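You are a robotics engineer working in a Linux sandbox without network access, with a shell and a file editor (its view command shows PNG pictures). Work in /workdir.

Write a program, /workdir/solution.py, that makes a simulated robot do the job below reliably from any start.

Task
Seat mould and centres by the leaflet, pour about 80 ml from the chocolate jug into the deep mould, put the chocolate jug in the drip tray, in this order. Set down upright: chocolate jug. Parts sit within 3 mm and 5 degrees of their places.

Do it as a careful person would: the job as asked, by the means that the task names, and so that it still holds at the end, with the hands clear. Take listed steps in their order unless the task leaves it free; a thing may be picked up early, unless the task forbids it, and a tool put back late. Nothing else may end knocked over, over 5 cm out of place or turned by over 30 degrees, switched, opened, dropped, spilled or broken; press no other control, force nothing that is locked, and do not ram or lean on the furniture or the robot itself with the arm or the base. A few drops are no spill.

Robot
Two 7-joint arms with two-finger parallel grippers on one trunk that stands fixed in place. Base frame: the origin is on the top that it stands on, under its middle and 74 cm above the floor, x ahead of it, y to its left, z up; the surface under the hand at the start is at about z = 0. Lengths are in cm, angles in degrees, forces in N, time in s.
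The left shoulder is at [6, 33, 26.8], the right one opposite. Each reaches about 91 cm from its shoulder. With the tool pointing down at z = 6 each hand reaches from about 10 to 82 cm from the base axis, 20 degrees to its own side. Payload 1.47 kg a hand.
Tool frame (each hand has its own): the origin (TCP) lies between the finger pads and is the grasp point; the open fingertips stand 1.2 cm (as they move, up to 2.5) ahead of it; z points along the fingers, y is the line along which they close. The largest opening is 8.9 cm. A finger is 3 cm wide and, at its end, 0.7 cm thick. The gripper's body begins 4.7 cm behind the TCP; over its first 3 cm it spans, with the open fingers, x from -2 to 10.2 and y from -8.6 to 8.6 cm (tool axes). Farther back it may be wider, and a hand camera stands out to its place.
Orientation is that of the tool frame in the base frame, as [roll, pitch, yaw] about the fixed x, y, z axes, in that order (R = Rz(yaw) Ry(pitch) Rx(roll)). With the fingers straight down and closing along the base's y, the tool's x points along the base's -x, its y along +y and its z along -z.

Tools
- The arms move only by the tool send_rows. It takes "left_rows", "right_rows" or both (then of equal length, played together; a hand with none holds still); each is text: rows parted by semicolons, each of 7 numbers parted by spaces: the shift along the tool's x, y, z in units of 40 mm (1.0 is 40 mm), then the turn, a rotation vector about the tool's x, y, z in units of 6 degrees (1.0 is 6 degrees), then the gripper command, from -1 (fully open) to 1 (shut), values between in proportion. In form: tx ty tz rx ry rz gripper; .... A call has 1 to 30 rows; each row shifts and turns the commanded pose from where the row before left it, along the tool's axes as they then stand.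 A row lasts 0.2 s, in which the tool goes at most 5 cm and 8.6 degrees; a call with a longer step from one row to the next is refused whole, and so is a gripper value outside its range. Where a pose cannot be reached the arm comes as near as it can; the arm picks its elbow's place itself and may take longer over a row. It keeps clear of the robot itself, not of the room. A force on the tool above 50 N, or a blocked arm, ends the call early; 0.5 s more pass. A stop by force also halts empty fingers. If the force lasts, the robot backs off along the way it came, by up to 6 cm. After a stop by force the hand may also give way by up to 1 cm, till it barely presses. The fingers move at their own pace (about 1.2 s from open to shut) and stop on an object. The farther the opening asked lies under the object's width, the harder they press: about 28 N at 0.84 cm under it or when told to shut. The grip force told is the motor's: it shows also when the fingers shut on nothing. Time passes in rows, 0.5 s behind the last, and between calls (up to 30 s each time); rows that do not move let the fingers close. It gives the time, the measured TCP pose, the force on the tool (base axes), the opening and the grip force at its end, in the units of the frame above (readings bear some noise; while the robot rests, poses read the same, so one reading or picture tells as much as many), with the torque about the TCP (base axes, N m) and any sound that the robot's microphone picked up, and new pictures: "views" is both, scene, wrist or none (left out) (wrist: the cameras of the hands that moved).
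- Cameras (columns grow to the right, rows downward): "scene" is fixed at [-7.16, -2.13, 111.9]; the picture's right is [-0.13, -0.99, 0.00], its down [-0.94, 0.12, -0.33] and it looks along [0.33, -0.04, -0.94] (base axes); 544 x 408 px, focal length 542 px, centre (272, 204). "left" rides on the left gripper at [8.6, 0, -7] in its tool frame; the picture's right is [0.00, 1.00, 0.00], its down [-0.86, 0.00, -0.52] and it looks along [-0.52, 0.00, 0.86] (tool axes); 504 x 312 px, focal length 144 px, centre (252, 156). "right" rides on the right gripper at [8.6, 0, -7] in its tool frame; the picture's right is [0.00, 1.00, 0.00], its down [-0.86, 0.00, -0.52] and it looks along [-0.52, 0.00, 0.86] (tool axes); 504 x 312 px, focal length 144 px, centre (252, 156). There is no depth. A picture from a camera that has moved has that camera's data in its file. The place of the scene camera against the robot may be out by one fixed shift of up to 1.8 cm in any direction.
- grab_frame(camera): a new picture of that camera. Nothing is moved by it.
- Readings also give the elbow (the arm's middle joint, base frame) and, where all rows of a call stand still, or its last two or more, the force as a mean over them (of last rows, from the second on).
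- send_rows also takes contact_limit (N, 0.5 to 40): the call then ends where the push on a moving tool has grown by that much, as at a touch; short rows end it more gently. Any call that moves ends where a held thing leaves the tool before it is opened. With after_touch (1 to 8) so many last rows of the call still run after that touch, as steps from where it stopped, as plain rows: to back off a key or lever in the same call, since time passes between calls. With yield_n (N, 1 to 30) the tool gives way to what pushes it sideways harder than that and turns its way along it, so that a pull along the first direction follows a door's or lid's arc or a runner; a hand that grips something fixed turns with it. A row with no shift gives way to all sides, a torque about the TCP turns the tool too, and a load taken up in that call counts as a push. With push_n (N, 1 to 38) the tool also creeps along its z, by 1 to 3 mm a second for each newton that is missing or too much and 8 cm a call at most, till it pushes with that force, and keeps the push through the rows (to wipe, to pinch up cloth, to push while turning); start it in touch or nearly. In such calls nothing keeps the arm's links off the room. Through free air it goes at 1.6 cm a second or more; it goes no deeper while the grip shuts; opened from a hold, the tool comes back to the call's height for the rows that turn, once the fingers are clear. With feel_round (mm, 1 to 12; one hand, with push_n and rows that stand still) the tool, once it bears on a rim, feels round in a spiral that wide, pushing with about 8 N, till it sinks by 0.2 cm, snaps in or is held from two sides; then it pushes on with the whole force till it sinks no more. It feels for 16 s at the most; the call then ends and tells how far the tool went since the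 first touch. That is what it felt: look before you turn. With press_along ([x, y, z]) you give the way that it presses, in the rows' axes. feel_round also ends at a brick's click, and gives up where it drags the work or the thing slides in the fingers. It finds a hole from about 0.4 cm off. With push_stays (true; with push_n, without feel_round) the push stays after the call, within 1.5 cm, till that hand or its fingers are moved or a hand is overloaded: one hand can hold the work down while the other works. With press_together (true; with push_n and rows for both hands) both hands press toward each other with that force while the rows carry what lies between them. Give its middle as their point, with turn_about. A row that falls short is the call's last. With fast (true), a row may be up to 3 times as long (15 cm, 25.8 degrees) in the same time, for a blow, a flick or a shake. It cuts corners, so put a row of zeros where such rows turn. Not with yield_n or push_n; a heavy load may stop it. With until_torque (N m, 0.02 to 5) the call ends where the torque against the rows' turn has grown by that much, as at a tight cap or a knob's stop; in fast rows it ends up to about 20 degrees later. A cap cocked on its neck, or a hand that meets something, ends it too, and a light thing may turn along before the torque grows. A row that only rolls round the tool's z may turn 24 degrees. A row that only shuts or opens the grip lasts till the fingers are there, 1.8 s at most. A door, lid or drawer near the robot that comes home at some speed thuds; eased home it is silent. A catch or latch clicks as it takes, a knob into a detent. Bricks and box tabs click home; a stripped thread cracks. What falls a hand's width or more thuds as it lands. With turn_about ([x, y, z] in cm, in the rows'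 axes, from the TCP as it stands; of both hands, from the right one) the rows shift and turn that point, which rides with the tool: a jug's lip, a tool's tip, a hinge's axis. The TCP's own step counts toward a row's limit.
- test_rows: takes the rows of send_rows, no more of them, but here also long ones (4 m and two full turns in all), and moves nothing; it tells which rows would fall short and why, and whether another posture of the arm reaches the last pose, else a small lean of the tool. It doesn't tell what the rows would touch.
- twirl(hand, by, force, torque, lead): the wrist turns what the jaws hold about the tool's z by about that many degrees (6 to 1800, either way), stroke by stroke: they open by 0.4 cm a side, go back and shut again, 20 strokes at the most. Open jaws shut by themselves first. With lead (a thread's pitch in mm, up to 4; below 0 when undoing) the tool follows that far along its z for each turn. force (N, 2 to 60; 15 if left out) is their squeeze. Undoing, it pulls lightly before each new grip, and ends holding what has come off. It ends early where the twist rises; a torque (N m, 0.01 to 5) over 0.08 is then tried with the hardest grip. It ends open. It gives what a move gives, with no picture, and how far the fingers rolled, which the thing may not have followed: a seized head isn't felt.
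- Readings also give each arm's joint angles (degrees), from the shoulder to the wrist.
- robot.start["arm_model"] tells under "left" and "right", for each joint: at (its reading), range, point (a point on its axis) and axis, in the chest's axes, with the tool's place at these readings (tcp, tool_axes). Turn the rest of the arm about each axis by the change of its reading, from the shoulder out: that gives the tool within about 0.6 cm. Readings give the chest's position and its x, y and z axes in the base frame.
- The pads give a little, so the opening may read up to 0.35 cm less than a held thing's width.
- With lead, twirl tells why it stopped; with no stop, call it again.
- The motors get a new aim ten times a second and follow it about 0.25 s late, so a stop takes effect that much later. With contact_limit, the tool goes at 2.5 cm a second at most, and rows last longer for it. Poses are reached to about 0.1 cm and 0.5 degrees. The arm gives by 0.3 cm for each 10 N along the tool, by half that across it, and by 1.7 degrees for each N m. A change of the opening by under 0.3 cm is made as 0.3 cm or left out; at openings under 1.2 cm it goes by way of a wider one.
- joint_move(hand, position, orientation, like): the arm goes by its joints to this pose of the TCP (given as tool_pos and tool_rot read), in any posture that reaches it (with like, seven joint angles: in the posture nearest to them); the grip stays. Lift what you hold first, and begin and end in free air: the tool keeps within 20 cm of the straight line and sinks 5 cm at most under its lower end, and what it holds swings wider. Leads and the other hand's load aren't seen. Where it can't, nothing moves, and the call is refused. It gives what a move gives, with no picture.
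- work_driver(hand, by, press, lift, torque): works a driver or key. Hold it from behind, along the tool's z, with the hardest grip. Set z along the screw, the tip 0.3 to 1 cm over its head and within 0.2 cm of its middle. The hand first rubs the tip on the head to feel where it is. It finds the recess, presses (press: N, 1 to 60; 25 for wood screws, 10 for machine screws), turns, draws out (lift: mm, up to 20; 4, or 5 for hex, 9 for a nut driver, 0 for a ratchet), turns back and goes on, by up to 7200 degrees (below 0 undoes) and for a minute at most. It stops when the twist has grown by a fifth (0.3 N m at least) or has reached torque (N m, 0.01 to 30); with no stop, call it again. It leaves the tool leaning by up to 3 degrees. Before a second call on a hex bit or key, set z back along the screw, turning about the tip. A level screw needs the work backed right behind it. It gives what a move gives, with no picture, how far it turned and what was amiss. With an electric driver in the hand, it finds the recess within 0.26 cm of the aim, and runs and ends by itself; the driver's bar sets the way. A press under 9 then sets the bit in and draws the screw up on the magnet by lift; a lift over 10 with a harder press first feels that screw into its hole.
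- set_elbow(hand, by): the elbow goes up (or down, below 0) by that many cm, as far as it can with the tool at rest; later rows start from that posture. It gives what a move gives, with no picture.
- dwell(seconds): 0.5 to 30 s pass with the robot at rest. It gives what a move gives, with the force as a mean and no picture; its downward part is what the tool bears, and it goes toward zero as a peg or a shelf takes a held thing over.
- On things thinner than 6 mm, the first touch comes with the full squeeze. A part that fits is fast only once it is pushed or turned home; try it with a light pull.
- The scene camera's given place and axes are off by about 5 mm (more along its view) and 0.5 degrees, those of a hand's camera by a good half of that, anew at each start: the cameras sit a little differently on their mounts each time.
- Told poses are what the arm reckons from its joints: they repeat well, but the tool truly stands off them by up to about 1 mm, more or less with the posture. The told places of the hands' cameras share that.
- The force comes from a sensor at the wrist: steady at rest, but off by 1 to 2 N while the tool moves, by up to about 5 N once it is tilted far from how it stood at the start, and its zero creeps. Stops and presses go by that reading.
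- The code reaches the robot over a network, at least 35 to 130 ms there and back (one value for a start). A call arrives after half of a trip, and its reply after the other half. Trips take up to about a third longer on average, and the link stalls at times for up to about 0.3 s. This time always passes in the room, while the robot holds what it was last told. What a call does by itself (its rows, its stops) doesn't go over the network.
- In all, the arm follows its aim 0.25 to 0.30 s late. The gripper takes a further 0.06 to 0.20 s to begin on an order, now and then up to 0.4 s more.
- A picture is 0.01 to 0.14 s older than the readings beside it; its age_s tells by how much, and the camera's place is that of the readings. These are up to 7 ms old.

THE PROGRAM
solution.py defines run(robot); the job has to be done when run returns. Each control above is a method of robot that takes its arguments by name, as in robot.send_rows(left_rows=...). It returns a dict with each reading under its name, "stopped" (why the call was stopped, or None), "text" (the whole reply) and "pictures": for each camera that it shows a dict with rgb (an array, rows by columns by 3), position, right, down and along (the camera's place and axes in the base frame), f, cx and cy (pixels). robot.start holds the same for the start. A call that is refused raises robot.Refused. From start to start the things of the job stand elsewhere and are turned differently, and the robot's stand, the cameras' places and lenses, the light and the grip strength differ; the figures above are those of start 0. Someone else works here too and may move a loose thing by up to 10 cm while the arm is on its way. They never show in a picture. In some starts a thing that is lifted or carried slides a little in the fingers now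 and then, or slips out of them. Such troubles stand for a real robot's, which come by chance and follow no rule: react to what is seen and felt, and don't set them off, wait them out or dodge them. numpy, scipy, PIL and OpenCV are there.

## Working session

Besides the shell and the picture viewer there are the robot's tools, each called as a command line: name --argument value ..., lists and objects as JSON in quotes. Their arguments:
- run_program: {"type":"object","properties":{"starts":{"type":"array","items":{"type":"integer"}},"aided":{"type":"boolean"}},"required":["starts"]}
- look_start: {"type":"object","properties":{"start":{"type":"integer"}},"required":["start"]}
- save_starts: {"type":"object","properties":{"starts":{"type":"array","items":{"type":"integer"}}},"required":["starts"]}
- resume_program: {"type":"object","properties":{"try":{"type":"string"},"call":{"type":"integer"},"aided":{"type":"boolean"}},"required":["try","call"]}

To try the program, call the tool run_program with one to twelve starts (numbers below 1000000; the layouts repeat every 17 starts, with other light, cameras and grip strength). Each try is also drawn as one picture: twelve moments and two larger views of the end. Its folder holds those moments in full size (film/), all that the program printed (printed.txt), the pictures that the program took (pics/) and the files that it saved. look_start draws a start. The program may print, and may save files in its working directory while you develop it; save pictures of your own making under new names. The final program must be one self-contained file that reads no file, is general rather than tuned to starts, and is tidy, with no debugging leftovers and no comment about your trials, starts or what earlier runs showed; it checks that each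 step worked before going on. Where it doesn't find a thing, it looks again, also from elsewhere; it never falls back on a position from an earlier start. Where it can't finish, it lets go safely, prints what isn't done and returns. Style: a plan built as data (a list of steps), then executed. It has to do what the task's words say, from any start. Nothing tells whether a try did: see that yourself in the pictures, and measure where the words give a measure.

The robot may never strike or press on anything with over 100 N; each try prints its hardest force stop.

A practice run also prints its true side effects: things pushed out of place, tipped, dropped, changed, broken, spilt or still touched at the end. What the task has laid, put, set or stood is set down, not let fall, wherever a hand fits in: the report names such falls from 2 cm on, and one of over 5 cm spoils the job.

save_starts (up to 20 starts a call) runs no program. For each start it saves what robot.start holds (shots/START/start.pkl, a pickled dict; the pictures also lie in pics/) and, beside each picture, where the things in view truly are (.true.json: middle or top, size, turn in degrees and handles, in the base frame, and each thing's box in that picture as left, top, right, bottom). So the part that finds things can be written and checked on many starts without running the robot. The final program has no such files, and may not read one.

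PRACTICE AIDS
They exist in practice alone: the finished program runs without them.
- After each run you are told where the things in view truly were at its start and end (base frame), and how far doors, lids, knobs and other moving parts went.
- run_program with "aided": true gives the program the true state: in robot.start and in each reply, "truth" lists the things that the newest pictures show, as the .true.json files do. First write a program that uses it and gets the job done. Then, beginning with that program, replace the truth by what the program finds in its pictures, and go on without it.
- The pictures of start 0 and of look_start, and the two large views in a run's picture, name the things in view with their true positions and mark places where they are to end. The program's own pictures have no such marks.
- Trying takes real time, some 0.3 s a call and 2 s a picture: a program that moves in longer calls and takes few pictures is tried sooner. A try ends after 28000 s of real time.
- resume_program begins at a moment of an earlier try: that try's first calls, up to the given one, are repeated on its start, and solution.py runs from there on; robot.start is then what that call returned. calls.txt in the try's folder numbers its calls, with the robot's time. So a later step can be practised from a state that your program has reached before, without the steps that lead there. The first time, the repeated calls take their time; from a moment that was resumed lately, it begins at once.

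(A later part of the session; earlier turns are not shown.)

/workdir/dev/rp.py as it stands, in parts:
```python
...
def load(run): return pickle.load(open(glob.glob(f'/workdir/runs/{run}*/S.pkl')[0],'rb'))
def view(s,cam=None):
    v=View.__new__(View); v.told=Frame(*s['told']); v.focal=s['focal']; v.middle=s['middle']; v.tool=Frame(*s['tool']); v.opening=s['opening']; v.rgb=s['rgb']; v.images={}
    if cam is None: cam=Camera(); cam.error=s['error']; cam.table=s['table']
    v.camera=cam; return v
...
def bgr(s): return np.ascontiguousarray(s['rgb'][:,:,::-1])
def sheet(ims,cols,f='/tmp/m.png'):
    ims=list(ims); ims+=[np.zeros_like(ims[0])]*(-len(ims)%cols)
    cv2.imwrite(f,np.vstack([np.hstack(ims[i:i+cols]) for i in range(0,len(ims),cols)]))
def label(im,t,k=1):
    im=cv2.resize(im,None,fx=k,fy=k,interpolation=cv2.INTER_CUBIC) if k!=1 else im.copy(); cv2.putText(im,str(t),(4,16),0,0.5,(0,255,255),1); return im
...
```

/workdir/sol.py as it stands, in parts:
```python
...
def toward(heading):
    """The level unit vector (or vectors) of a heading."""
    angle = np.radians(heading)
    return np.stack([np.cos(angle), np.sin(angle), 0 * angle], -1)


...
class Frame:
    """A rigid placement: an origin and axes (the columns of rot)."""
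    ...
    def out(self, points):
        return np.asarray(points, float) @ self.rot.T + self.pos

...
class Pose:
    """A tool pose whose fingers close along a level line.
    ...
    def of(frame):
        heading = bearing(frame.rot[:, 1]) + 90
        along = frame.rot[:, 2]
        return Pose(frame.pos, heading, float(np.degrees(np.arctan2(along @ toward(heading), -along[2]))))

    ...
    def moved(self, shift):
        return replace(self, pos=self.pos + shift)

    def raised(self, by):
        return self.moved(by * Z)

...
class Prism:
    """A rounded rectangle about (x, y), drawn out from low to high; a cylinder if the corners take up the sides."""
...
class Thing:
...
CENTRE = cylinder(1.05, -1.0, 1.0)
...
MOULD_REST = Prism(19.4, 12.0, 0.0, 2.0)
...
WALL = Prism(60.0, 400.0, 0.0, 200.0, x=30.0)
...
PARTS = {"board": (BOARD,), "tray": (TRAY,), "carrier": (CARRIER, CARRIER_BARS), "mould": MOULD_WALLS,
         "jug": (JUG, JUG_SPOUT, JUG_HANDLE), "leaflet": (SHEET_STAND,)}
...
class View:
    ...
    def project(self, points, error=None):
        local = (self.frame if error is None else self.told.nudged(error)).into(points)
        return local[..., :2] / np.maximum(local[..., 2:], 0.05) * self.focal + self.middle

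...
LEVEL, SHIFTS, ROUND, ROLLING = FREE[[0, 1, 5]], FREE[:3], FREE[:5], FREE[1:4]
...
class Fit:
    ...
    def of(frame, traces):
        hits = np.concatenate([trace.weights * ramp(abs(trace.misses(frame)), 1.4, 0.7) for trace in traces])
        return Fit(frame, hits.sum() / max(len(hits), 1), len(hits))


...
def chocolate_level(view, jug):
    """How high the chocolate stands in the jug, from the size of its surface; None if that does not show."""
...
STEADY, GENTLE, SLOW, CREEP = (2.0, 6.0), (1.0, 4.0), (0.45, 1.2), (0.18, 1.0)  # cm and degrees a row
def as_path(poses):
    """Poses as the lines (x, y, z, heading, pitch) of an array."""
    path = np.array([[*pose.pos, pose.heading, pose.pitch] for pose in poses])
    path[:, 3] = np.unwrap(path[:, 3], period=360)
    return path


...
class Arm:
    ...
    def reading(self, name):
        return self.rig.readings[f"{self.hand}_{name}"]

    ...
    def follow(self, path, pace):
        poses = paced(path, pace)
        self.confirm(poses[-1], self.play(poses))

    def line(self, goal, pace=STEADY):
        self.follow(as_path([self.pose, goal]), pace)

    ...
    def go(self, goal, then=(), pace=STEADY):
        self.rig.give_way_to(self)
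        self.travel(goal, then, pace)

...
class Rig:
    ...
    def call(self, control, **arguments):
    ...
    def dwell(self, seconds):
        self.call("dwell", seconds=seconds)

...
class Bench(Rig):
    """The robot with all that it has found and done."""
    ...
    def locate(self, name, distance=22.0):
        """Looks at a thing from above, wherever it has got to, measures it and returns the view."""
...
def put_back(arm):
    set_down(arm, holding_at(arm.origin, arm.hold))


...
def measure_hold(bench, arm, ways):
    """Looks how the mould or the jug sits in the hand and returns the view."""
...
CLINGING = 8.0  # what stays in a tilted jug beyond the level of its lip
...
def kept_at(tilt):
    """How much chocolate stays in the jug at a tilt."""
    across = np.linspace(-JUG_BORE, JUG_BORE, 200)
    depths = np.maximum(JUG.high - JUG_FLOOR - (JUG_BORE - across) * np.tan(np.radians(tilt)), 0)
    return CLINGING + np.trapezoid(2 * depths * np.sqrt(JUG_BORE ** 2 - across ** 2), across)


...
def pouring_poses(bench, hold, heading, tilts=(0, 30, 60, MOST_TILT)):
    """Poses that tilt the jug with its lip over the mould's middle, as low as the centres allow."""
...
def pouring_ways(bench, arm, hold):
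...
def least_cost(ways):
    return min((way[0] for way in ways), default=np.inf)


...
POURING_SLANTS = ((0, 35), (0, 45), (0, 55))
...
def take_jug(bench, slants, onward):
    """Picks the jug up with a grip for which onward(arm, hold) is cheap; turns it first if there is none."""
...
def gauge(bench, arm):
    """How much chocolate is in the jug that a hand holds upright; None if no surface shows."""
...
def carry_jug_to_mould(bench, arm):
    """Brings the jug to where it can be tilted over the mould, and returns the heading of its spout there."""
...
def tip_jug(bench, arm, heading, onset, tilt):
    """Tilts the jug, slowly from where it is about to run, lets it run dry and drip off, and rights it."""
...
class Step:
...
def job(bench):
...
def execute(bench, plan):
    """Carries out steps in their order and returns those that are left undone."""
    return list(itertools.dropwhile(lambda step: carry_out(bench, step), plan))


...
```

```bash
cd /workdir && ls runs/029_start212 runs/029_start212/film | head -40; cat runs/029_start212/printed.txt; sed -n 450,466p runs/029_start212/calls.txt | cut -c1-200; ./py - <<'E'
from rp import *
S=load('029_start212')
for i in (119,120,121,122):
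    print(i,[ (t['centre'],t.get('tilt'),t['yaw']) for t in S[i]['truth'] if 'jug' in t['name']])
sheet([label(bgr(S[i]),i) for i in (119,120,121,122)],2)
E
```

```text
runs/029_start212:
S.pkl
calls.txt
film
film.png
log.txt
pics
printed.txt
solution.py
start.pkl

runs/029_start212/film:
00_0s.png
01_40s.png
02_78s.png
03_117s.png
04_166s.png
05_235s.png
06_328s.png
07_458s.png
08_633s.png
09_747s.png
10_875s.png
11_1008s.png
poured about 78 ml
stand the jug in the drip tray: the jug did not come to rest where it should
stand the jug in the drip tray: the jug cannot be made out
stand the jug in the drip tray: the jug cannot be made out
stand the jug in the drip tray: the jug cannot be made out
stand the jug in the drip tray: the jug cannot be made out
stand the jug in the drip tray: the jug is not where it was
Not done: stand the jug in the drip tray
real 1477 cpu 88 pics 178
450 792.5 s send_rows
451 792.6 s grab_frame
452 793.9 s send_rows
453 796.1 s send_rows
454 796.2 s grab_frame
455 798.1 s send_rows
456 805.1 s send_rows
457 811.0 s send_rows
458 812.5 s send_rows
459 819.3 s send_rows
460 825.1 s send_rows
461 826.2 s send_rows
462 827.3 s send_rows
463 828.7 s send_rows
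464 830.6 s send_rows
465 833.2 s joint_move
466 833.3 s grab_frame
119 [([35.4, -16.7, 4.3], 0, 122.0)]
120 [([35.4, -16.6, 4.3], 0, 122.0)]
121 [([37.2, -18.4, 4.2], 40, 143.0)]
122 [([37.2, -18.4, 4.2], 40, 143.0)]
```

View /tmp/m.png

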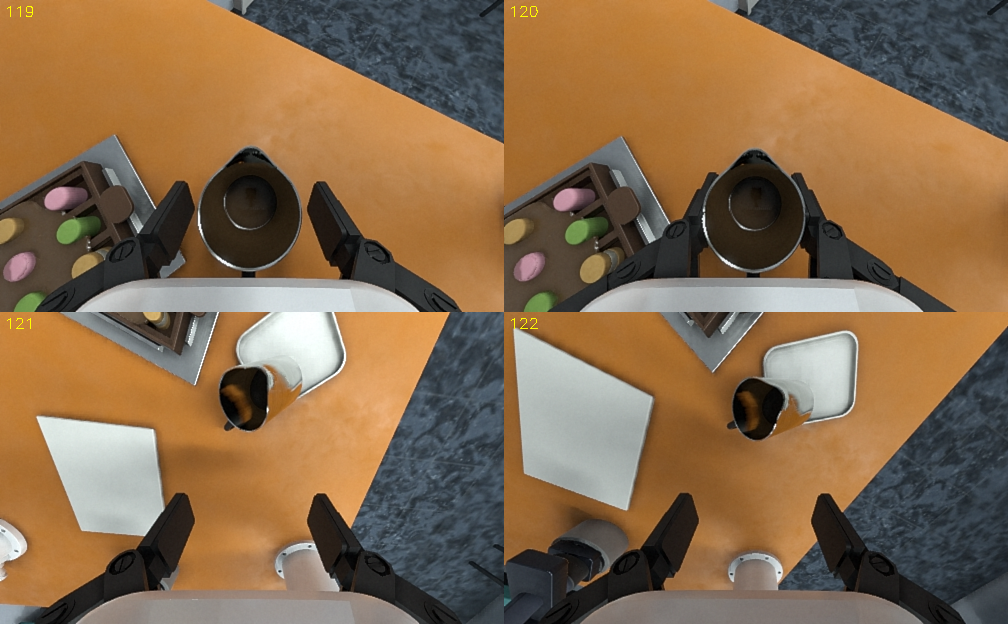

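```bash
cd /workdir && cat dev/probe.py; cat > solution.py <<'E'
import numpy as np, cv2
def run(robot):
    for i in range(1):
        r=robot.grab_frame(camera='right')
        print(r['right_tool_pos'],r['right_tool_rot'],r['right_opening'],r['right_contact_force'],r['right_wrist_torque'])
        print([t for t in r['truth'] if 'jug' in t['name'] or 'tray' in t['name']])
        r=robot.grab_frame(camera='scene')
        print([t for t in r['truth'] if 'jug' in t['name'] or 'tray' in t['name']])
E
```

```text
import pickle as _pk
np.set_printoptions(suppress=True,precision=1,linewidth=200)
def run(robot):
    b=Bench(robot)
    for a in b.arms: a.go_home()
    out=[]
    for a in b.arms[1:]:
      base=at_height(b.other(a).model.shoulder,0); own=at_height(a.model.shoulder,0)
      for name,target,dirs in (('other',base,(0,-45,-80)),('trunk',np.array([0.,0,0]),(0,-45,)),):
        for d in dirs:
          for z in (13,24):
            for hd,pitch in ((180,0),(90,0),(0,35)):
                poses=[Pose(at_height(target+r*toward(d),z),d+hd,pitch) for r in np.linspace(36,6,21)]
                if abs(a.twist(poses[-1]))>150: poses=[replace(p,heading=d-hd) for p in poses]
                q=a.posture_for(poses[0],poses[1:8])
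                if q is None: print(name,d,z,hd,'no posture'); continue
                try: a.travel(poses[0],poses[1:8])
                except Setback as e: print(name,d,z,hd,e); continue
                rows=a.rows(poses[1:]); text="; ".join(" ".join(f"{v:.5f}" for v in (*r,-1)) for r in rows)
                r=robot.test_rows(**{f'{a.hand}_rows':text})
                out.append((name,d,z,hd,a.hand,[(p.pos,p.heading,p.pitch) for p in poses],a.posture,r['text']))
                if len(out)<4: print(name,d,z,hd,r['text'][:400])
    _pk.dump(out,open('probe.pkl','wb')); _pk.dump({k:v for k,v in robot.start.items() if k!='pictures'},open('start.pkl','wb'))
```

resume_program --try "029_start212" --call 457 --aided true

```text
start 212: the program crashed; ended at 811 s after 1 calls; force stops 0; side effects: chocolate jug is still touched; picture: runs/030_start212/film.png
truly, at the start (base frame, cm): steel carrier middle [50.8, -1.1, 0.7], turned -110.0 degrees; deep mould middle [79.9, 11.4, 3.0], turned -5.0 degrees; marshmallow centre middle [8.8, -3.0, 1.3], turned -146.0 degrees; biscuit centre middle [7.2, 13.6, 1.0], turned 143.0 degrees; marzipan centre middle [13.0, 17.8, 1.0], turned 89.0 degrees; biscuit centre middle [17.1, 4.4, 1.8], turned -28.0 degrees; marzipan centre middle [24.2, 25.0, 1.0], turned 109.0 degrees; marshmallow centre middle [17.5, -12.7, 1.0], turned 77.0 degrees; marshmallow centre middle [23.6, -0.2, 1.8], turned 0.0 degrees; marzipan centre middle [21.4, 17.2, 1.0], turned -101.0 degrees; biscuit centre middle [21.0, 4.7, 1.8], turned -86.0 degrees; marzipan centre middle [28.9, 7.8, 1.8], turned 46.0 degrees; biscuit centre middle [33.8, 9.9, 1.0], turned 33.0 degrees; marshmallow centre middle [29.1, -10.7, 1.0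], turned 99.0 degrees; chocolate jug middle [70.6, -6.1, 4.3], turned 108.0 degrees; drip tray top [90.9, -11.1, 0.4], turned 29.0 degrees
truly, at the end (base frame, cm): steel carrier middle [50.8, -1.1, 0.7], turned -110.0 degrees; deep mould middle [50.8, -1.1, 1.5], turned -110.0 degrees; marshmallow centre middle [51.7, -8.7, 1.9], turned -167.0 degrees; biscuit centre middle [56.6, 4.1, 1.9], turned -167.0 degrees; marzipan centre middle [54.9, -0.2, 1.9], turned 31.0 degrees; biscuit centre middle [53.3, -4.4, 1.9], turned -73.0 degrees; marzipan centre middle [53.3, 5.3, 1.9], turned 79.0 degrees; marshmallow centre middle [51.5, 1.1, 1.9], turned 122.0 degrees; marshmallow centre middle [49.9, -3.2, 1.9], turned 30.0 degrees; marzipan centre middle [48.5, -7.4, 1.9], turned -147.0 degrees; biscuit centre middle [48.3, 2.4, 1.9], turned -116.0 degrees; marzipan centre middle [46.7, -1.9, 1.9], turned 16.0 degrees; biscuit centre middle [45.1, -6.3, 1.9], turned 18.0 degrees; marshmallow centre middle [49.7, 6.7, 1.9], turned 130.0 degrees; chocolate jug middle [88.5, -11.7, 5.4], turned -165.0 degrees; drip tray top [93.1, -10.6, 0.4], turned 24.0 degrees
Traceback (most recent call last):
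  File "solution.py", line 5, in run
    print(r['right_tool_pos'],r['right_tool_rot'],r['right_opening'],r['right_contact_force'],r['right_wrist_torque'])
          ~^^^^^^^^^^^^^^^^^^
KeyError: 'right_tool_pos'
```

```bash
cd /workdir && ls runs/030_start212/pics runs/030_start212/film; cat > solution.py <<'E'
import numpy as np, cv2
def run(robot):
        r=robot.dwell(seconds=0.5)
        print(r['right_tool_pos'],r['right_tool_rot'],r['right_opening'],r['right_contact_force'],r['right_wrist_torque'])
        r=robot.grab_frame(camera='right')
        print([t for t in r['truth'] if 'jug' in t['name'] or 'tray' in t['name']])
E
```

```text
runs/030_start212/film:
00_0s.png
01_40s.png
02_66s.png
03_103s.png
04_148s.png
05_186s.png
06_264s.png
07_328s.png
08_458s.png
09_633s.png
10_709s.png
11_811s.png

runs/030_start212/pics:
511_right.json
511_right.png
```

resume_program --try "029_start212" --call 456 --aided true

```text
start 212: the program ran to its end; ended at 806 s after 2 calls; force stops 0; side effects: chocolate jug is still touched; picture: runs/031_start212/film.png
truly, at the start (base frame, cm): steel carrier middle [50.8, -1.1, 0.7], turned -110.0 degrees; deep mould middle [79.9, 11.4, 3.0], turned -5.0 degrees; marshmallow centre middle [8.8, -3.0, 1.3], turned -146.0 degrees; biscuit centre middle [7.2, 13.6, 1.0], turned 143.0 degrees; marzipan centre middle [13.0, 17.8, 1.0], turned 89.0 degrees; biscuit centre middle [17.1, 4.4, 1.8], turned -28.0 degrees; marzipan centre middle [24.2, 25.0, 1.0], turned 109.0 degrees; marshmallow centre middle [17.5, -12.7, 1.0], turned 77.0 degrees; marshmallow centre middle [23.6, -0.2, 1.8], turned 0.0 degrees; marzipan centre middle [21.4, 17.2, 1.0], turned -101.0 degrees; biscuit centre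 middle [21.0, 4.7, 1.8], turned -86.0 degrees; marzipan centre middle [28.9, 7.8, 1.8], turned 46.0 degrees; biscuit centre middle [33.8, 9.9, 1.0], turned 33.0 degrees; marshmallow centre middle [29.1, -10.7, 1.0], turned 99.0 degrees; chocolate jug middle [70.6, -6.1, 4.3], turned 108.0 degrees; drip tray top [90.9, -11.1, 0.4], turned 29.0 degrees
truly, at the end (base frame, cm): steel carrier middle [50.8, -1.1, 0.7], turned -110.0 degrees; deep mould middle [50.8, -1.1, 1.5], turned -110.0 degrees; marshmallow centre middle [51.7, -8.7, 1.9], turned -167.0 degrees; biscuit centre middle [56.6, 4.1, 1.9], turned -167.0 degrees; marzipan centre middle [54.9, -0.2, 1.9], turned 31.0 degrees; biscuit centre middle [53.3, -4.4, 1.9], turned -73.0 degrees; marzipan centre middle [53.3, 5.3, 1.9], turned 79.0 degrees; marshmallow centre middle [51.5, 1.1, 1.9], turned 122.0 degrees; marshmallow centre middle [49.9, -3.2, 1.9], turned 30.0 degrees; marzipan centre middle [48.5, -7.4, 1.9], turned -147.0 degrees; biscuit centre middle [48.3, 2.4, 1.9], turned -116.0 degrees; marzipan centre middle [46.7, -1.9, 1.9], turned 16.0 degrees; biscuit centre middle [45.1, -6.3, 1.9], turned 18.0 degrees; marshmallow centre middle [49.7, 6.7, 1.9], turned 130.0 degrees; chocolate jug middle [63.9, -14.3, 5.3], turned 159.0 degrees; drip tray top [90.9, -11.1, 0.4], turned 29.0 degrees
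[64.9, -14.71, 10.6] [179.6, -44.9, -21.1] 5.56 [0.0, -0.4, -2.5] [-0.02, -0.11, 0.06]
[{'name': 'chocolate jug', 'centre': [63.9, -14.3, 5.3], 'size': [9.2, 5.7, 8.5], 'yaw': 159.0, 'tilt': 0, 'foot_top_z': [1.0, 9.5]}, {'name': 'drip tray', 'top': [90.9, -11.1, 0.4], 'size': [11.4, 9.4], 'yaw': 29.0}]
```

```bash
cd /workdir && ./py - <<'E'
import cv2,glob,numpy as np
from rp import *
a=cv2.imread(glob.glob('/workdir/runs/031_start212/pics/*right.png')[0]); b=cv2.imread('/workdir/runs/030_start212/pics/511_right.png')
S=load('029_start212')
sheet([label(bgr(S[120]),'gripped'),label(a,'after 456'),label(b,'after 457')],2)
E
```

```text
(no output)
```

View /tmp/m.png

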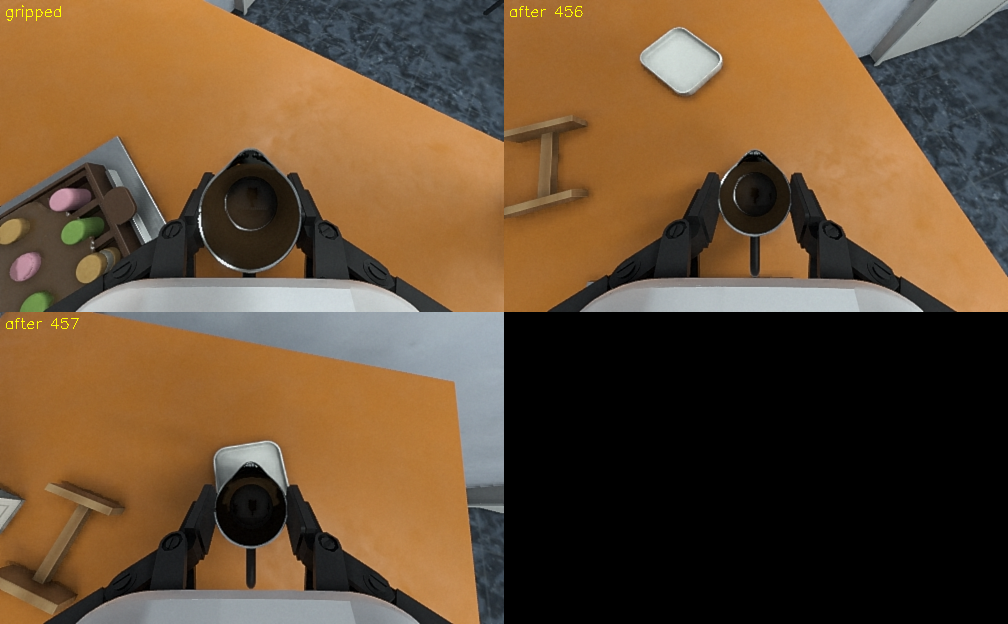

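```bash
cd /workdir && cat /tmp/g.py; for s in 207 208 209 210 211 212 213 214; do echo == $s; awk '/STEP pour/{p=1} p' runs/029_start$s/log.txt | grep "gauge\|chocolate_level\|tilt_keeping\|dwell.*p[345][5]" | awk '{ if ($3=="look") printf "L%s ",$4; else if ($2=="chocolate_level") printf "(%.2f) ",$3; else if ($2=="gauge") printf "G=%.1f\n",$3; else if ($2=="tilt_keeping") printf "T%.1f ",$3; else printf "%s ",$NF }'; echo; done
```

```text
from rp import *
import sys
def show(items):
  ims=[]
  for run,i in items:
    s=load(run)[i]; j=Frame(*[x for x in s['things'] if x[0]=='jug'][0][1:]); v=view(s)
    lv=chocolate_level(v,j)
    u,w=v.project(j.out(6*Z)).round().astype(int); r=60; k=3
    im=bgr(s)[w-r:w+r,u-r:u+r].astype(np.float32); im=np.clip(255*(im/110)**0.8,0,255).astype(np.uint8)
    im=cv2.resize(im,None,fx=k,fy=k,interpolation=cv2.INTER_CUBIC)
    for h in (0.1,1,2,3,4):
        p=(v.project(j.out(2.75*toward(np.array([180.,170,190]))+h*Z))-(u-r,w-r)+.5)*k
        for q in p[:1]: cv2.line(im,(int(q[0])-3,int(q[1])),(int(q[0])+3,int(q[1])),(0,255,0))
    ims.append(label(im,f'{run[-3:]} {i} {lv[0]:.2f} {lv[1]:.2f}'))
  sheet(ims,4)
if __name__=='__main__':
  S=load('027_start212'); g=[i for i,s in enumerate(S) if s['tag'].startswith('gauge')]
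  show([('027_start212',i) for i in g]+[('026_start205',114),('026_start205',117)])
== 207
L131 L132 (4.14) (4.14) G=95.9
T80.7 T59.8 L135 L136 (0.00) (0.00) G=0.0

== 208
-2.1] L96 L97 (4.18) (4.15) G=96.6
T80.5 T59.6 -1.3] L100 L101 (1.63) (1.67) G=36.8
T89.9 T76.1 -1.0] L103 L104 (0.55) (0.70) G=12.5

== 209
-1.5] L99 L100 (4.22) (4.21) G=97.8
T80.0 T59.3 -0.7] L103 L104 (1.26) (1.29) G=27.9
T84.3 T79.2 -0.5] L106 L107 (0.58) (0.56) G=11.2

== 210
-1.9] L133 L134 (4.16) (4.16) G=96.5
T80.5 T59.6 -1.1] L137 L138 (1.49) (1.45) G=32.6
T89.1 T77.5 -0.9] L140 L141 (0.66) (0.74) G=14.3

== 211
-3.1] L102 L103 (4.33) (4.46) G=102.1
T78.4 T58.2 -2.2] L106 L107 (1.91) (1.76) G=41.2
T87.0 T74.7 L109 L110 (0.98) (1.00) G=21.1

== 212
-1.9] L106 L107 (4.21) (4.23) G=97.9
T80.0 T59.3 -1.0] L110 L111 (0.92) (0.93) G=19.6

== 213
-2.7] L100 L101 (4.12) (4.04) G=94.5
T81.3 T60.1 -1.6] L104 L105 (0.87) (0.83) G=17.8
T82.7 T83.3 -1.6] L107 L108 (0.10) (0.11) G=0.0

== 214
-2.0] L113 L114 (4.22) (4.10) G=96.4
T80.5 T59.7 -1.3] L117 L118 (1.94) (2.07) G=45.2
T89.9 T73.4 -1.1] L120 L121 (1.19) (1.19) G=25.9
T89.9 T80.0 L123 L124 (1.26) (1.26) G=27.6
T89.9 T79.3 L126 L127 (1.23) (1.23) G=26.9
T89.9 T79.6 -1.3] L129 L130 (1.30) (1.25) G=27.8
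L137 L138 (0.66) (0.81) G=15.1
```

```bash
cd /workdir && cat > dev/gz.py <<'E'
from rp import *
def tile(run,i,r=45,k=4,gain=90,marks=True):
    s=load(run)[i]; j=Frame(*[x for x in s['things'] if x[0]=='jug'][0][1:]); v=view(s)
    u,w=v.project(j.out(4*Z)).round().astype(int)
    im=bgr(s)[w-r:w+r,u-r:u+r].astype(np.float32); im=np.clip(255*(im/gain)**0.8,0,255).astype(np.uint8)
    im=cv2.resize(im,None,fx=k,fy=k,interpolation=cv2.INTER_CUBIC)
    for h in (0.1,1,2,3,4) if marks else ():
        for a in (180.,0,90,270):
            q=(v.project(j.out(2.75*toward(np.array(a))+h*Z))-(u-r,w-r)+.5)*k
            cv2.circle(im,(int(q[0]),int(q[1])),1,(0,255,0),-1)
    lv=chocolate_level(v,j)
    return label(im,f'{run[-3:]} {i} {lv and round(lv,2)} p{Pose.of(v.tool).pitch:.0f}')
E
./py - <<'E'
from gz import *
sheet([tile('029_start'+str(r),i) for r,i in ((207,136),(208,101),(208,104),(209,104),(209,107),(210,138),(210,141),(212,111),(213,105),(213,108),(214,118),(214,121))],4)
E
```

```text
(no output)
```

View /tmp/m.png

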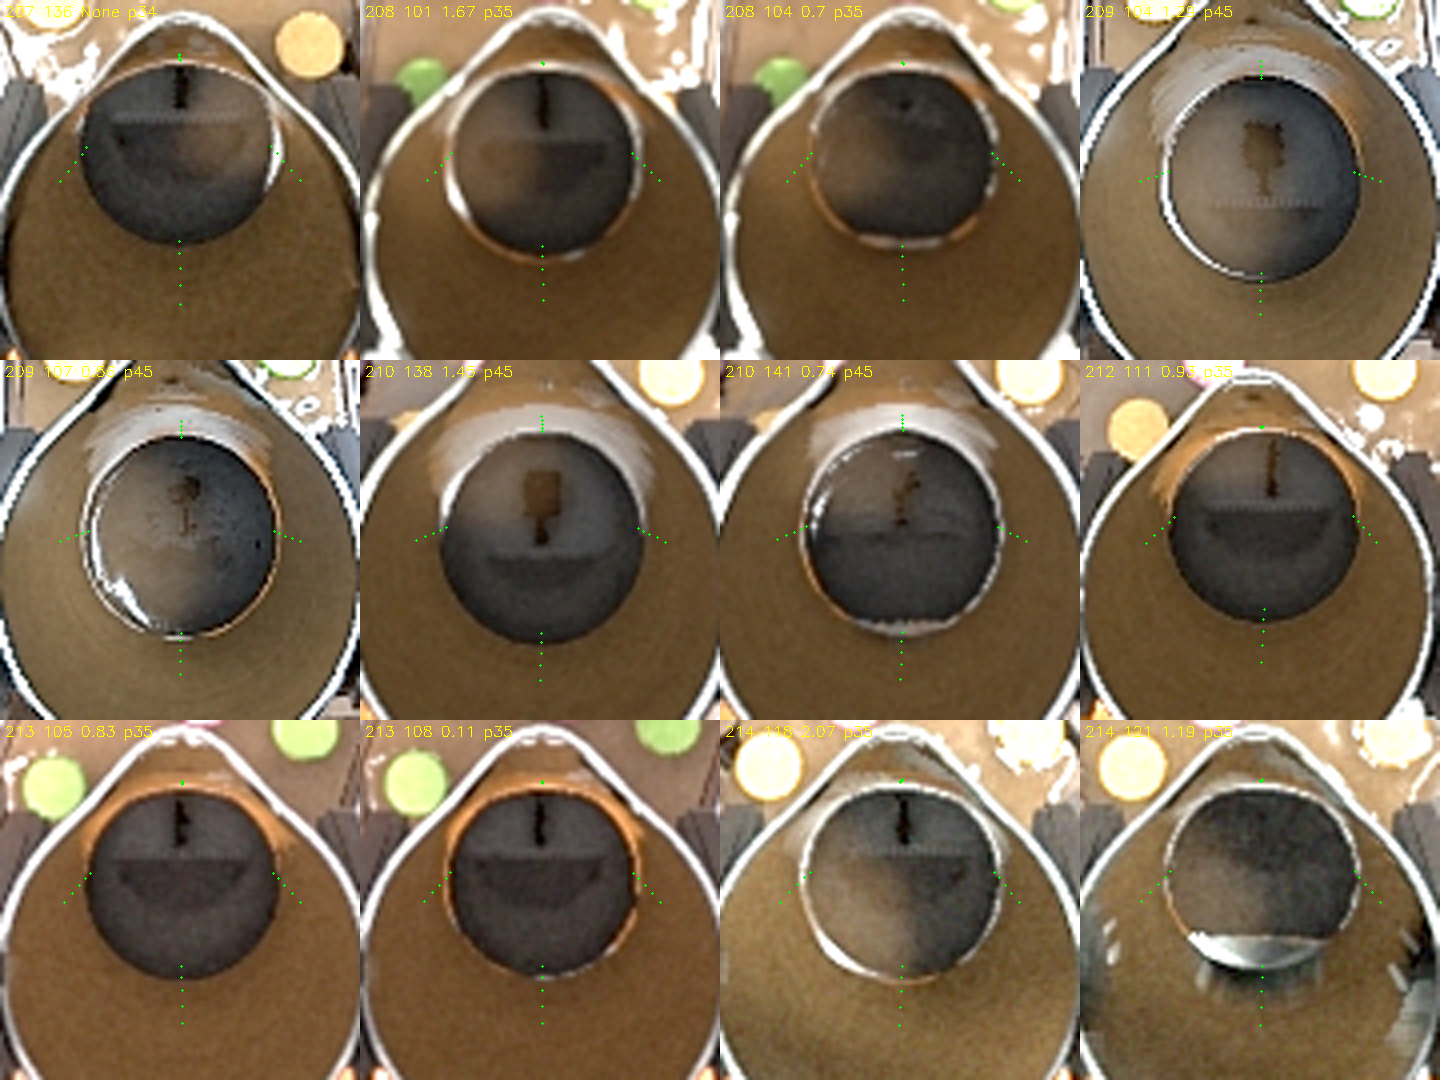

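```bash
cd /workdir && cat build.sh && cat > dev/mkres.py <<'E'
"""mkres.py run step-text [main.py]: builds a solution.py that goes on from the start of a step of that run"""
import sys,pickle,base64,re,glob,subprocess
from rp import *
run,step=sys.argv[1:3]; d=glob.glob(f'/workdir/runs/{run}*')[0]
S=load(run); last=-1; call=None
for l in open(d+'/log.txt'):
    m=re.search(r'look (\d+)',l)
    if m: last=int(m[1])
    if 'STEP' in l and step in l: call=int(re.search(r'call (\d+)',l)[1]); break
s=S[last]
cams={}
for t in S[:last+1]: cams[t['hand']]=(t['error'],t['table'])
st=pickle.load(open(d+'/start.pkl','rb')); st.pop('truth',None)
state=dict(start=st,things=s['things'],walls=s['walls'],top=s['top'],cams=cams,hand=s['hand'])
blob=base64.b64encode(pickle.dumps(state)).decode()
open('/tmp/res_extra.py','w').write(f'''
import base64 as _b64
def _restore(robot):
    st=_pk.loads(_b64.b64decode("{blob}"))
    class R:
        def __getattr__(s,n): return getattr(robot,n)
    r=R(); r.start=dict(st['start']); r.start.update({{k:v for k,v in robot.dwell(seconds=0.5).items() if k!='pictures'}})
    b=Bench(r); _B['b']=b; _B['start']=r.start
    for name,pos,rot in st['things']: b.things.append(Thing(name,Frame(pos,rot),PARTS.get(name,(MOULD_REST,) if name=='rest' else (CENTRE,))))
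    b.fixtures+=[Thing('wall',Frame(*w),(WALL,)) for w in st['walls']]
    b.table=Thing('table',Frame(*st['top'][:2]),(Prism(*st['top'][2:],-1.,0.),))
    for a in b.arms:
        a.camera.error,a.camera.table=st['cams'][a.hand]; a.asked=a.reading('opening')
        if a.hand==st['hand']: b.active=a
    return b
def _main(b):
    steps=job(b); steps=steps[[i for i,s in enumerate(steps) if {step!r} in s.text][0]:]
    undone=execute(b,steps)+execute(b,[Step("take the hands clear", clear_hands)])
    print("Not done: "+"; ".join(s.text for s in undone) if undone else "All done.")
def run(robot):
    try: _main(_restore(robot))
    finally: _pk.dump(_B['start'],open('start.pkl','wb')); _pk.dump(_S,open('S.pkl','wb'))
''' + (open(sys.argv[3]).read() if len(sys.argv)>3 else ''))
open('/tmp/res_all.py','w').write(open('/workdir/dev/log.py').read()+open('/tmp/res_extra.py').read())
subprocess.run(['/workdir/build.sh','/tmp/res_all.py'])
print(os.path.basename(d),'call',call)
E
cat > dev/weigh.py <<'E'
def _main(b):
    b.locate("tray", 20)
    arm = take_jug(b, POURING_SLANTS, lambda arm, hold: least_cost(pouring_ways(b, arm, hold)))
    heading = carry_jug_to_mould(b, arm)
    def weigh(tag):
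        out=[]; p=arm.pose
        for k in range(6):
            arm.line(p.raised(1.0 if k%2 else 0.0).moved(0.5*(k%3)*X),GENTLE); arm.line(p,GENTLE)
            r=b.call('dwell',seconds=2.0); out.append(r[f'{arm.hand}_contact_force'][2])
        print(tag,'t',r['t'],out,round(np.mean(out),3)); return r
    print(weigh('full')['text']); print(gauge(b,arm)); weigh('full')
    for tilt in (72,80,83,86,89.9):
        tip_jug(b,arm,heading,50 if tilt<75 else tilt-12,tilt)
        g=gauge(b,arm); weigh(f'{tilt} kept {kept_at(tilt)-CLINGING:.1f}'); print(g,gauge(b,arm))
    tip_jug(b,arm,heading,80,89.9);tip_jug(b,arm,heading,80,89.9);g=gauge(b,arm); weigh('again')
    put_back(arm) if False else None
    p=arm.pose; q=arm.posture
    put_back(arm); arm.go(p); weigh('tare')
E
./py dev/mkres.py 029_start212 pour dev/weigh.py
```

```text
#!/bin/bash
cd /workdir
python3 - "$@" <<'P'
import sys,glob
parts=[open(f).read().strip('\n') for f in sorted(glob.glob('src/*.py'))]
open('sol.py','w').write('\n\n\n'.join(parts)+'\n')
parts+=[open(f).read().strip('\n') for f in sys.argv[1:]]
open('solution.py','w').write('\n\n\n'.join(parts)+'\n')
P
python3 -m py_compile solution.py
029_start212 call 382
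```

resume_program --try "029_start212" --call 382 --aided true

```text
start 212: the program crashed; ended at 891 s after 131 calls; force stops 0; side effects: chocolate jug is still touched; picture: runs/032_start212/film.png
truly, at the start (base frame, cm): steel carrier middle [50.8, -1.1, 0.7], turned -110.0 degrees; deep mould middle [79.9, 11.4, 3.0], turned -5.0 degrees; marshmallow centre middle [8.8, -3.0, 1.3], turned -146.0 degrees; biscuit centre middle [7.2, 13.6, 1.0], turned 143.0 degrees; marzipan centre middle [13.0, 17.8, 1.0], turned 89.0 degrees; biscuit centre middle [17.1, 4.4, 1.8], turned -28.0 degrees; marzipan centre middle [24.2, 25.0, 1.0], turned 109.0 degrees; marshmallow centre middle [17.5, -12.7, 1.0], turned 77.0 degrees; marshmallow centre middle [23.6, -0.2, 1.8], turned 0.0 degrees; marzipan centre middle [21.4, 17.2, 1.0], turned -101.0 degrees; biscuit centre middle [21.0, 4.7, 1.8], turned -86.0 degrees; marzipan centre middle [28.9, 7.8, 1.8], turned 46.0 degrees; biscuit centre middle [33.8, 9.9, 1.0], turned 33.0 degrees; marshmallow centre middle [29.1, -10.7, 1.0], turned 99.0 degrees; chocolate jug middle [70.6, -6.1, 4.3], turned 108.0 degrees; drip tray top [90.9, -11.1, 0.4], turned 29.0 degrees
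truly, at the end (base frame, cm): steel carrier middle [50.8, -1.1, 0.7], turned -110.0 degrees; deep mould middle [50.8, -1.1, 1.5], turned -110.0 degrees; marshmallow centre middle [51.7, -8.7, 1.9], turned -167.0 degrees; biscuit centre middle [56.6, 4.1, 1.9], turned -167.0 degrees; marzipan centre middle [54.9, -0.2, 1.9], turned 31.0 degrees; biscuit centre middle [53.3, -4.4, 1.9], turned -73.0 degrees; marshmallow centre middle [49.9, -3.2, 1.9], turned 30.0 degrees; marzipan centre middle [48.5, -7.4, 1.9], turned -147.0 degrees; biscuit centre middle [48.3, 2.4, 1.9], turned -116.0 degrees; marzipan centre middle [46.7, -1.9, 1.9], turned 16.0 degrees; biscuit centre middle [45.1, -6.3, 1.9], turned 18.0 degrees; marshmallow centre middle [49.7, 6.7, 1.9], turned 130.0 degrees; chocolate jug middle [51.6, 4.3, 8.1], turned 83.0 degrees; drip tray top [90.9, -11.1, 0.4], turned 29.0 degrees; leaflet middle [62.9, 32.0, 13.3], turned -6.0 degrees; mould rest middle [79.9, 11.4, 1.0], turned -5.0 degrees
full t 694.0 [-1.8, -1.4, -1.9, -1.4, -1.8, -1.6] -1.65
t: 694.0
left_tool_pos: [51.3, 2.5, 10.7]
left_tool_rot: [-180.0, -35.2, -96.8]
left_contact_force: [-0.1, -0.9, -1.6]
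left_mean force: [-0.01, -0.88, -1.63]
left_wrist_torque: [0.14, -0.01, 0.01]
left_opening: 5.56
left_grasp_force: 27.3
left_joint angles: [-10.3, 23.6, 37.3, 120.1, 35.3, 35.2, -101.6]
left_elbow: [21.89, 32.61, 51.99]
right_tool_pos: [48.07, -32.94, 37.05]
right_tool_rot: [-179.9, -9.9, 0.0]
right_contact_force: [0.2, 0.1, -0.1]
right_mean force: [0.15, -0.03, -0.18]
right_wrist_torque: [-0.01, 0.03, 0.0]
right_opening: 2.69
right_grasp_force: 0.0
right_joint angles: [-0.1, -19.0, 0.1, 115.4, 0.1, 73.6, 0.0]
right_elbow: [1.4, -33.0, 56.2]
chest position: [0.0, 0.01, 26.8]
chest axes: [[1.0, 0.0, 0.0], [0.0, 1.0, 0.0], [0.0, 0.0, 1.0]]
None
full t 726.5 [-1.6, -1.7, -1.5, -1.5, -1.8, -1.7] -1.633
72 kept 41.9 t 789.0 [-1.1, -1.0, -0.9, -1.0, -1.1, -1.2] -1.05
44.34743728522293 51.605871764219465
80 kept 17.8 t 854.7 [-0.8, -0.9, -1.1, -0.9, -0.9, -0.8] -0.9
21.07793902965427 30.478038042287093
Traceback (most recent call last):
  File "solution.py", line 2381, in run
    try: _main(_restore(robot))
         ~~~~~^^^^^^^^^^^^^^^^^
  File "solution.py", line 2396, in _main
    g=gauge(b,arm); weigh(f'{tilt} kept {kept_at(tilt)-CLINGING:.1f}'); print(g,gauge(b,arm))
  File "solution.py", line 2327, in g
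    r=f(*a,**k); _log('   ',name,after(r,*a) if after else r); return r
  File "solution.py", line 2137, in gauge
    raise Setback("the jug has slid in the hand")
<run_path>.Setback: the jug has slid in the hand
```

```bash
cd /workdir && grep "look\|fit \|chocolate_level\|TRUTH" runs/032_start212/log.txt | cut -c1-190; ./py - <<'E'
from gz import *
S=load('032_start212'); I=[i for i,s in enumerate(S) if 'gauge' in s['tag']]
print(I)
sheet([tile('032_start212',i,55,4) for i in I[1::2]+I[-1:]],3)
E
```

```text
 635.5   #4 look 0 observe<locate<_main
 635.5     fit tray [0] s1.00/80 [ 90.89 -11.19   0.  ] y28.5 t0.0 moved[-0.21 -0.19  0.  ] true [ 90.9 -11.1   0.4] y29.0 tNone d[-0.01 -0.09]
 640.6   #8 look 1 observe<locate<take_jug
 640.6     fit jug [1] s0.97/160 [71.24 -7.78  0.  ] y-72.8 t0.0 moved[-0.26  0.12  0.  ] true [70.6 -6.1  4.3] y108.0 t0 d[ 0.64 -1.68]
 640.6     fit jug [1] s0.97/160 [71.24 -7.78  0.  ] y-72.8 t0.0 moved[0. 0. 0.] true [70.6 -6.1  4.3] y108.0 t0 d[ 0.64 -1.68]
 648.5   #12 look 2 grip_jug<take_jug<_main
 648.5     fit jug [2] s0.97/160 [70.96 -7.81  0.  ] y-72.8 t0.0 moved[-0.27 -0.03  0.  ] true [70.6 -6.1  4.3] y108.0 t0 d[ 0.36 -1.71]
 653.1   #14 look 3 grip_jug<take_jug<_main
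 653.1     fit jug [3] s0.89/122 [71.   -7.84  0.  ] y-72.8 t0.0 moved[ 0.04 -0.02  0.  ] true [70.6 -6.1  4.3] y108.0 t0 d[ 0.4  -1.74]
 656.7   #17 look 4 measure_hold<grip_jug<take_jug
 656.7     fit jug [4] s0.95/35 [70.97 -7.83 -0.  ] y-72.8 t0.0 moved[-0.03  0.01 -0.  ] true [70.6 -6.2  4.3] y108.0 t0 d[ 0.37 -1.63]
 696.6   #39 look 5 measure_hold<gauge<g
 696.6     fit jug [5] s0.92/37 [51.31  2.54  4.22] y-96.7 t0.1 moved[ 0.02 -0.    0.03] true [51.6  4.3  8.5] y84.0 t0 d[-0.29 -1.76]
 696.6   #40 look 6 gauge<g<_main
 696.6     chocolate_level None
 696.6     chocolate_level None
 759.0   #67 look 7 measure_hold<gauge<g
 759.0     fit jug [7] s0.94/34 [51.24  2.61  4.16] y-97.0 t0.2 moved[-0.02 -0.    0.01] true [51.6  4.3  8.4] y84.0 t0 d[-0.36 -1.69]
 759.0   #68 look 8 gauge<g<_main
 759.0     chocolate_level 2.0335573907623523
 759.0     chocolate_level 1.8996598561274607
 791.6   #88 look 9 measure_hold<gauge<g
 791.6     fit jug [9] s0.94/34 [51.22  2.62  4.18] y-97.0 t0.2 moved[-0.01  0.01  0.  ] true [51.5  4.3  8.4] y84.0 t0 d[-0.28 -1.68]
 791.6   #89 look 10 gauge<g<_main
 791.6     chocolate_level 2.24469328390645
 791.6     chocolate_level 2.299547157133945
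 824.6   #98 look 11 measure_hold<gauge<g
 824.6     fit jug [11] s0.95/34 [51.36  2.51  4.23] y-97.4 t0.1 moved[-0.   -0.03  0.03] true [51.7  4.2  8.4] y83.0 t0 d[-0.34 -1.69]
 824.6   #99 look 12 gauge<g<_main
 824.6     chocolate_level 0.991391121029757
 824.6     chocolate_level 0.9829735397353682
 857.3   #119 look 13 measure_hold<gauge<g
 857.3     fit jug [13] s0.96/34 [51.38  2.47  4.21] y-97.3 t0.0 moved[ 0.02  0.02 -0.03] true [51.7  4.2  8.4] y83.0 t0 d[-0.32 -1.73]
 857.3   #120 look 14 gauge<g<_main
 857.3     chocolate_level 1.3864174712790844
 857.3     chocolate_level 1.379258117572657
 890.4   #129 look 15 measure_hold<gauge<g
 890.4     fit jug [15] s0.85/35 [51.34  2.76  3.94] y-97.3 t0.2 moved[ 0.01  0.16 -0.25] true [51.6  4.3  8.1] y83.0 t3 d[-0.26 -1.54]
 890.4   #130 look 16 gauge<g<_main
[5, 6, 7, 8, 9, 10, 11, 12, 13, 14, 15, 16]
```

View /tmp/m.png

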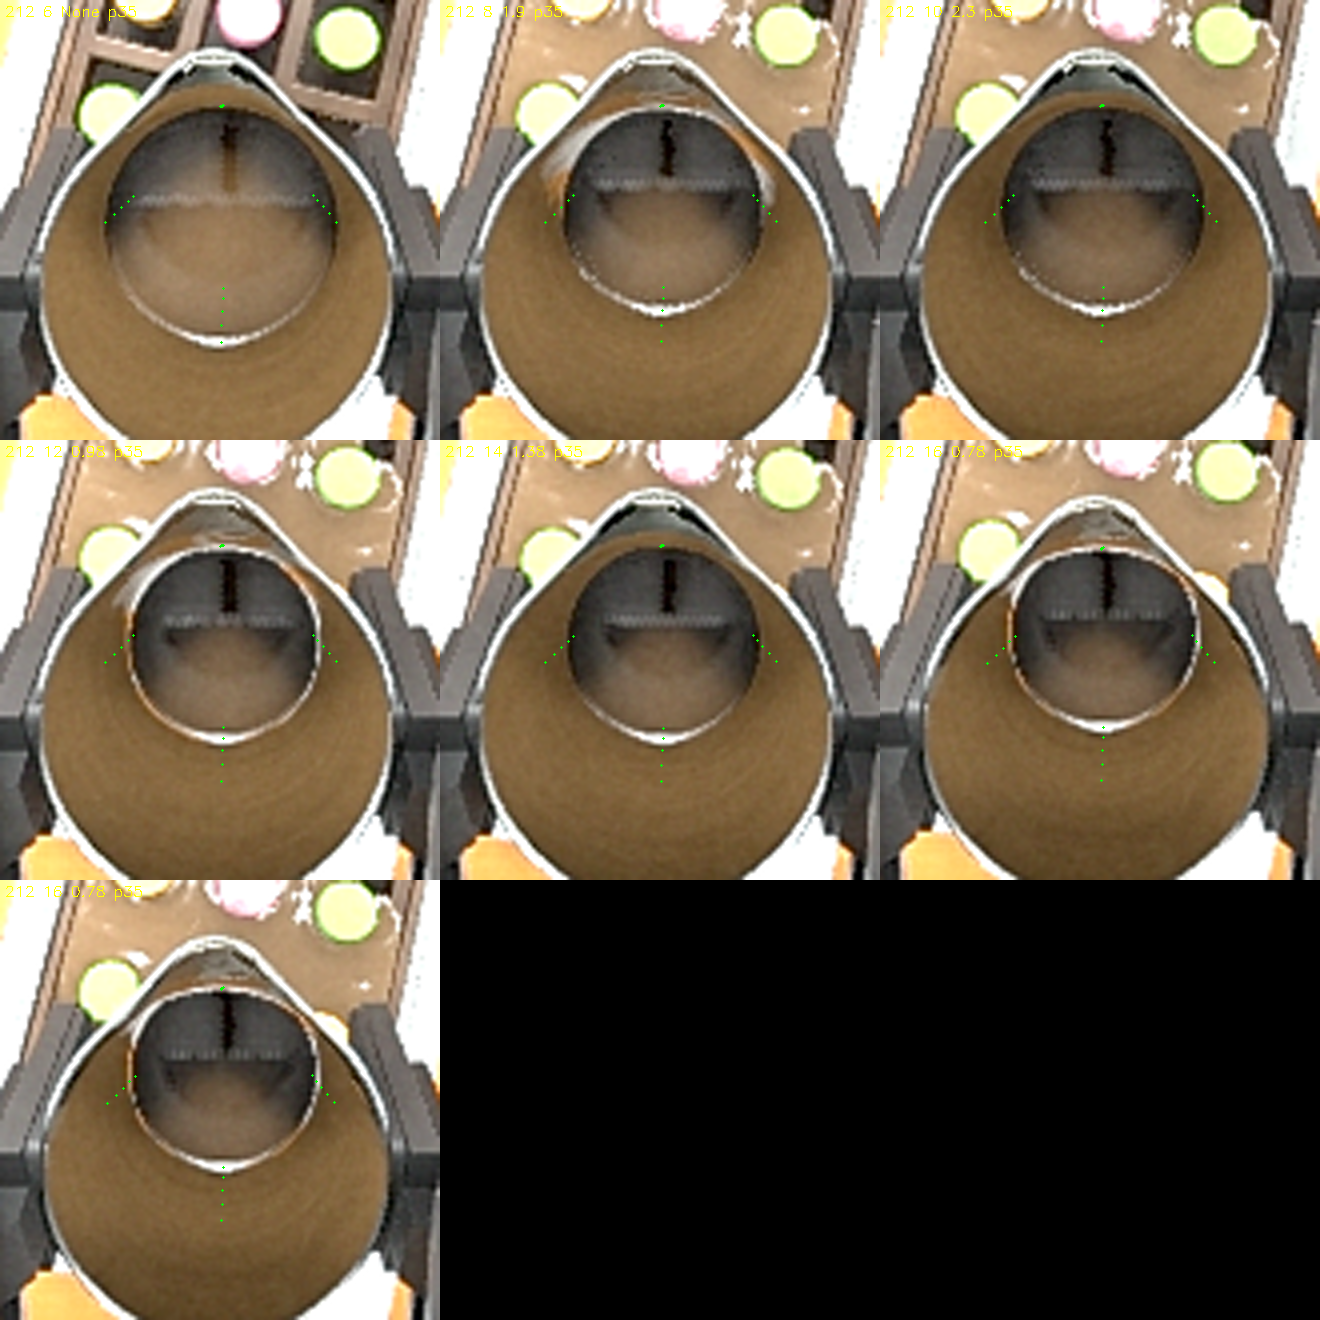

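```bash
cd /workdir && cat > dev/weigh.py <<'E'
def _main(b):
    b.locate("tray", 20)
    arm = take_jug(b, POURING_SLANTS, lambda arm, hold: least_cost(pouring_ways(b, arm, hold)))
    heading = carry_jug_to_mould(b, arm)
    def F(s=3.0): return b.call('dwell',seconds=s)[f'{arm.hand}_mean force'][2]
    def weigh(tag,n=4):
        out=[F()]; p=arm.pose
        for k in range(n):
            arm.line(p.raised(1.0 if k%2 else 0.0).moved(0.5*(k%3)*X),GENTLE); arm.line(p,GENTLE)
            out.append(F())
        print(tag,'t',b.readings['t'],out,round(np.mean(out),3)); gauge2()
    def gauge2(): measure_hold(b,arm,SHIFTS); print('   hold',arm.hold.pos)
    weigh('full'); print([F(10) for _ in range(4)]); weigh('full')
    for onset,tilt in ((30,40),(50,72),(68,80),(72,83),(76,86),(78,89.9),(78,89.9)):
        rising, running = (as_path(pouring_poses(b, arm.hold, heading, np.linspace(a, c, 12))) for a, c in ((0, onset), (onset, tilt)))
        arm.follow(rising, GENTLE); arm.follow(running, SLOW)
        print('  at',tilt,[F(2) for _ in range(8)])
        arm.follow(running[::-1], GENTLE); b.dwell(2.0); arm.follow(rising[::-1], GENTLE)
        weigh(f'{tilt} wedge {kept_at(tilt)-CLINGING:.1f}')
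    p=arm.pose
    put_back(arm); arm.go(p); print('tare',F(),F(),arm.posture)
E
./py dev/mkres.py 029_start212 pour dev/weigh.py
```

```text
029_start212 call 382
```

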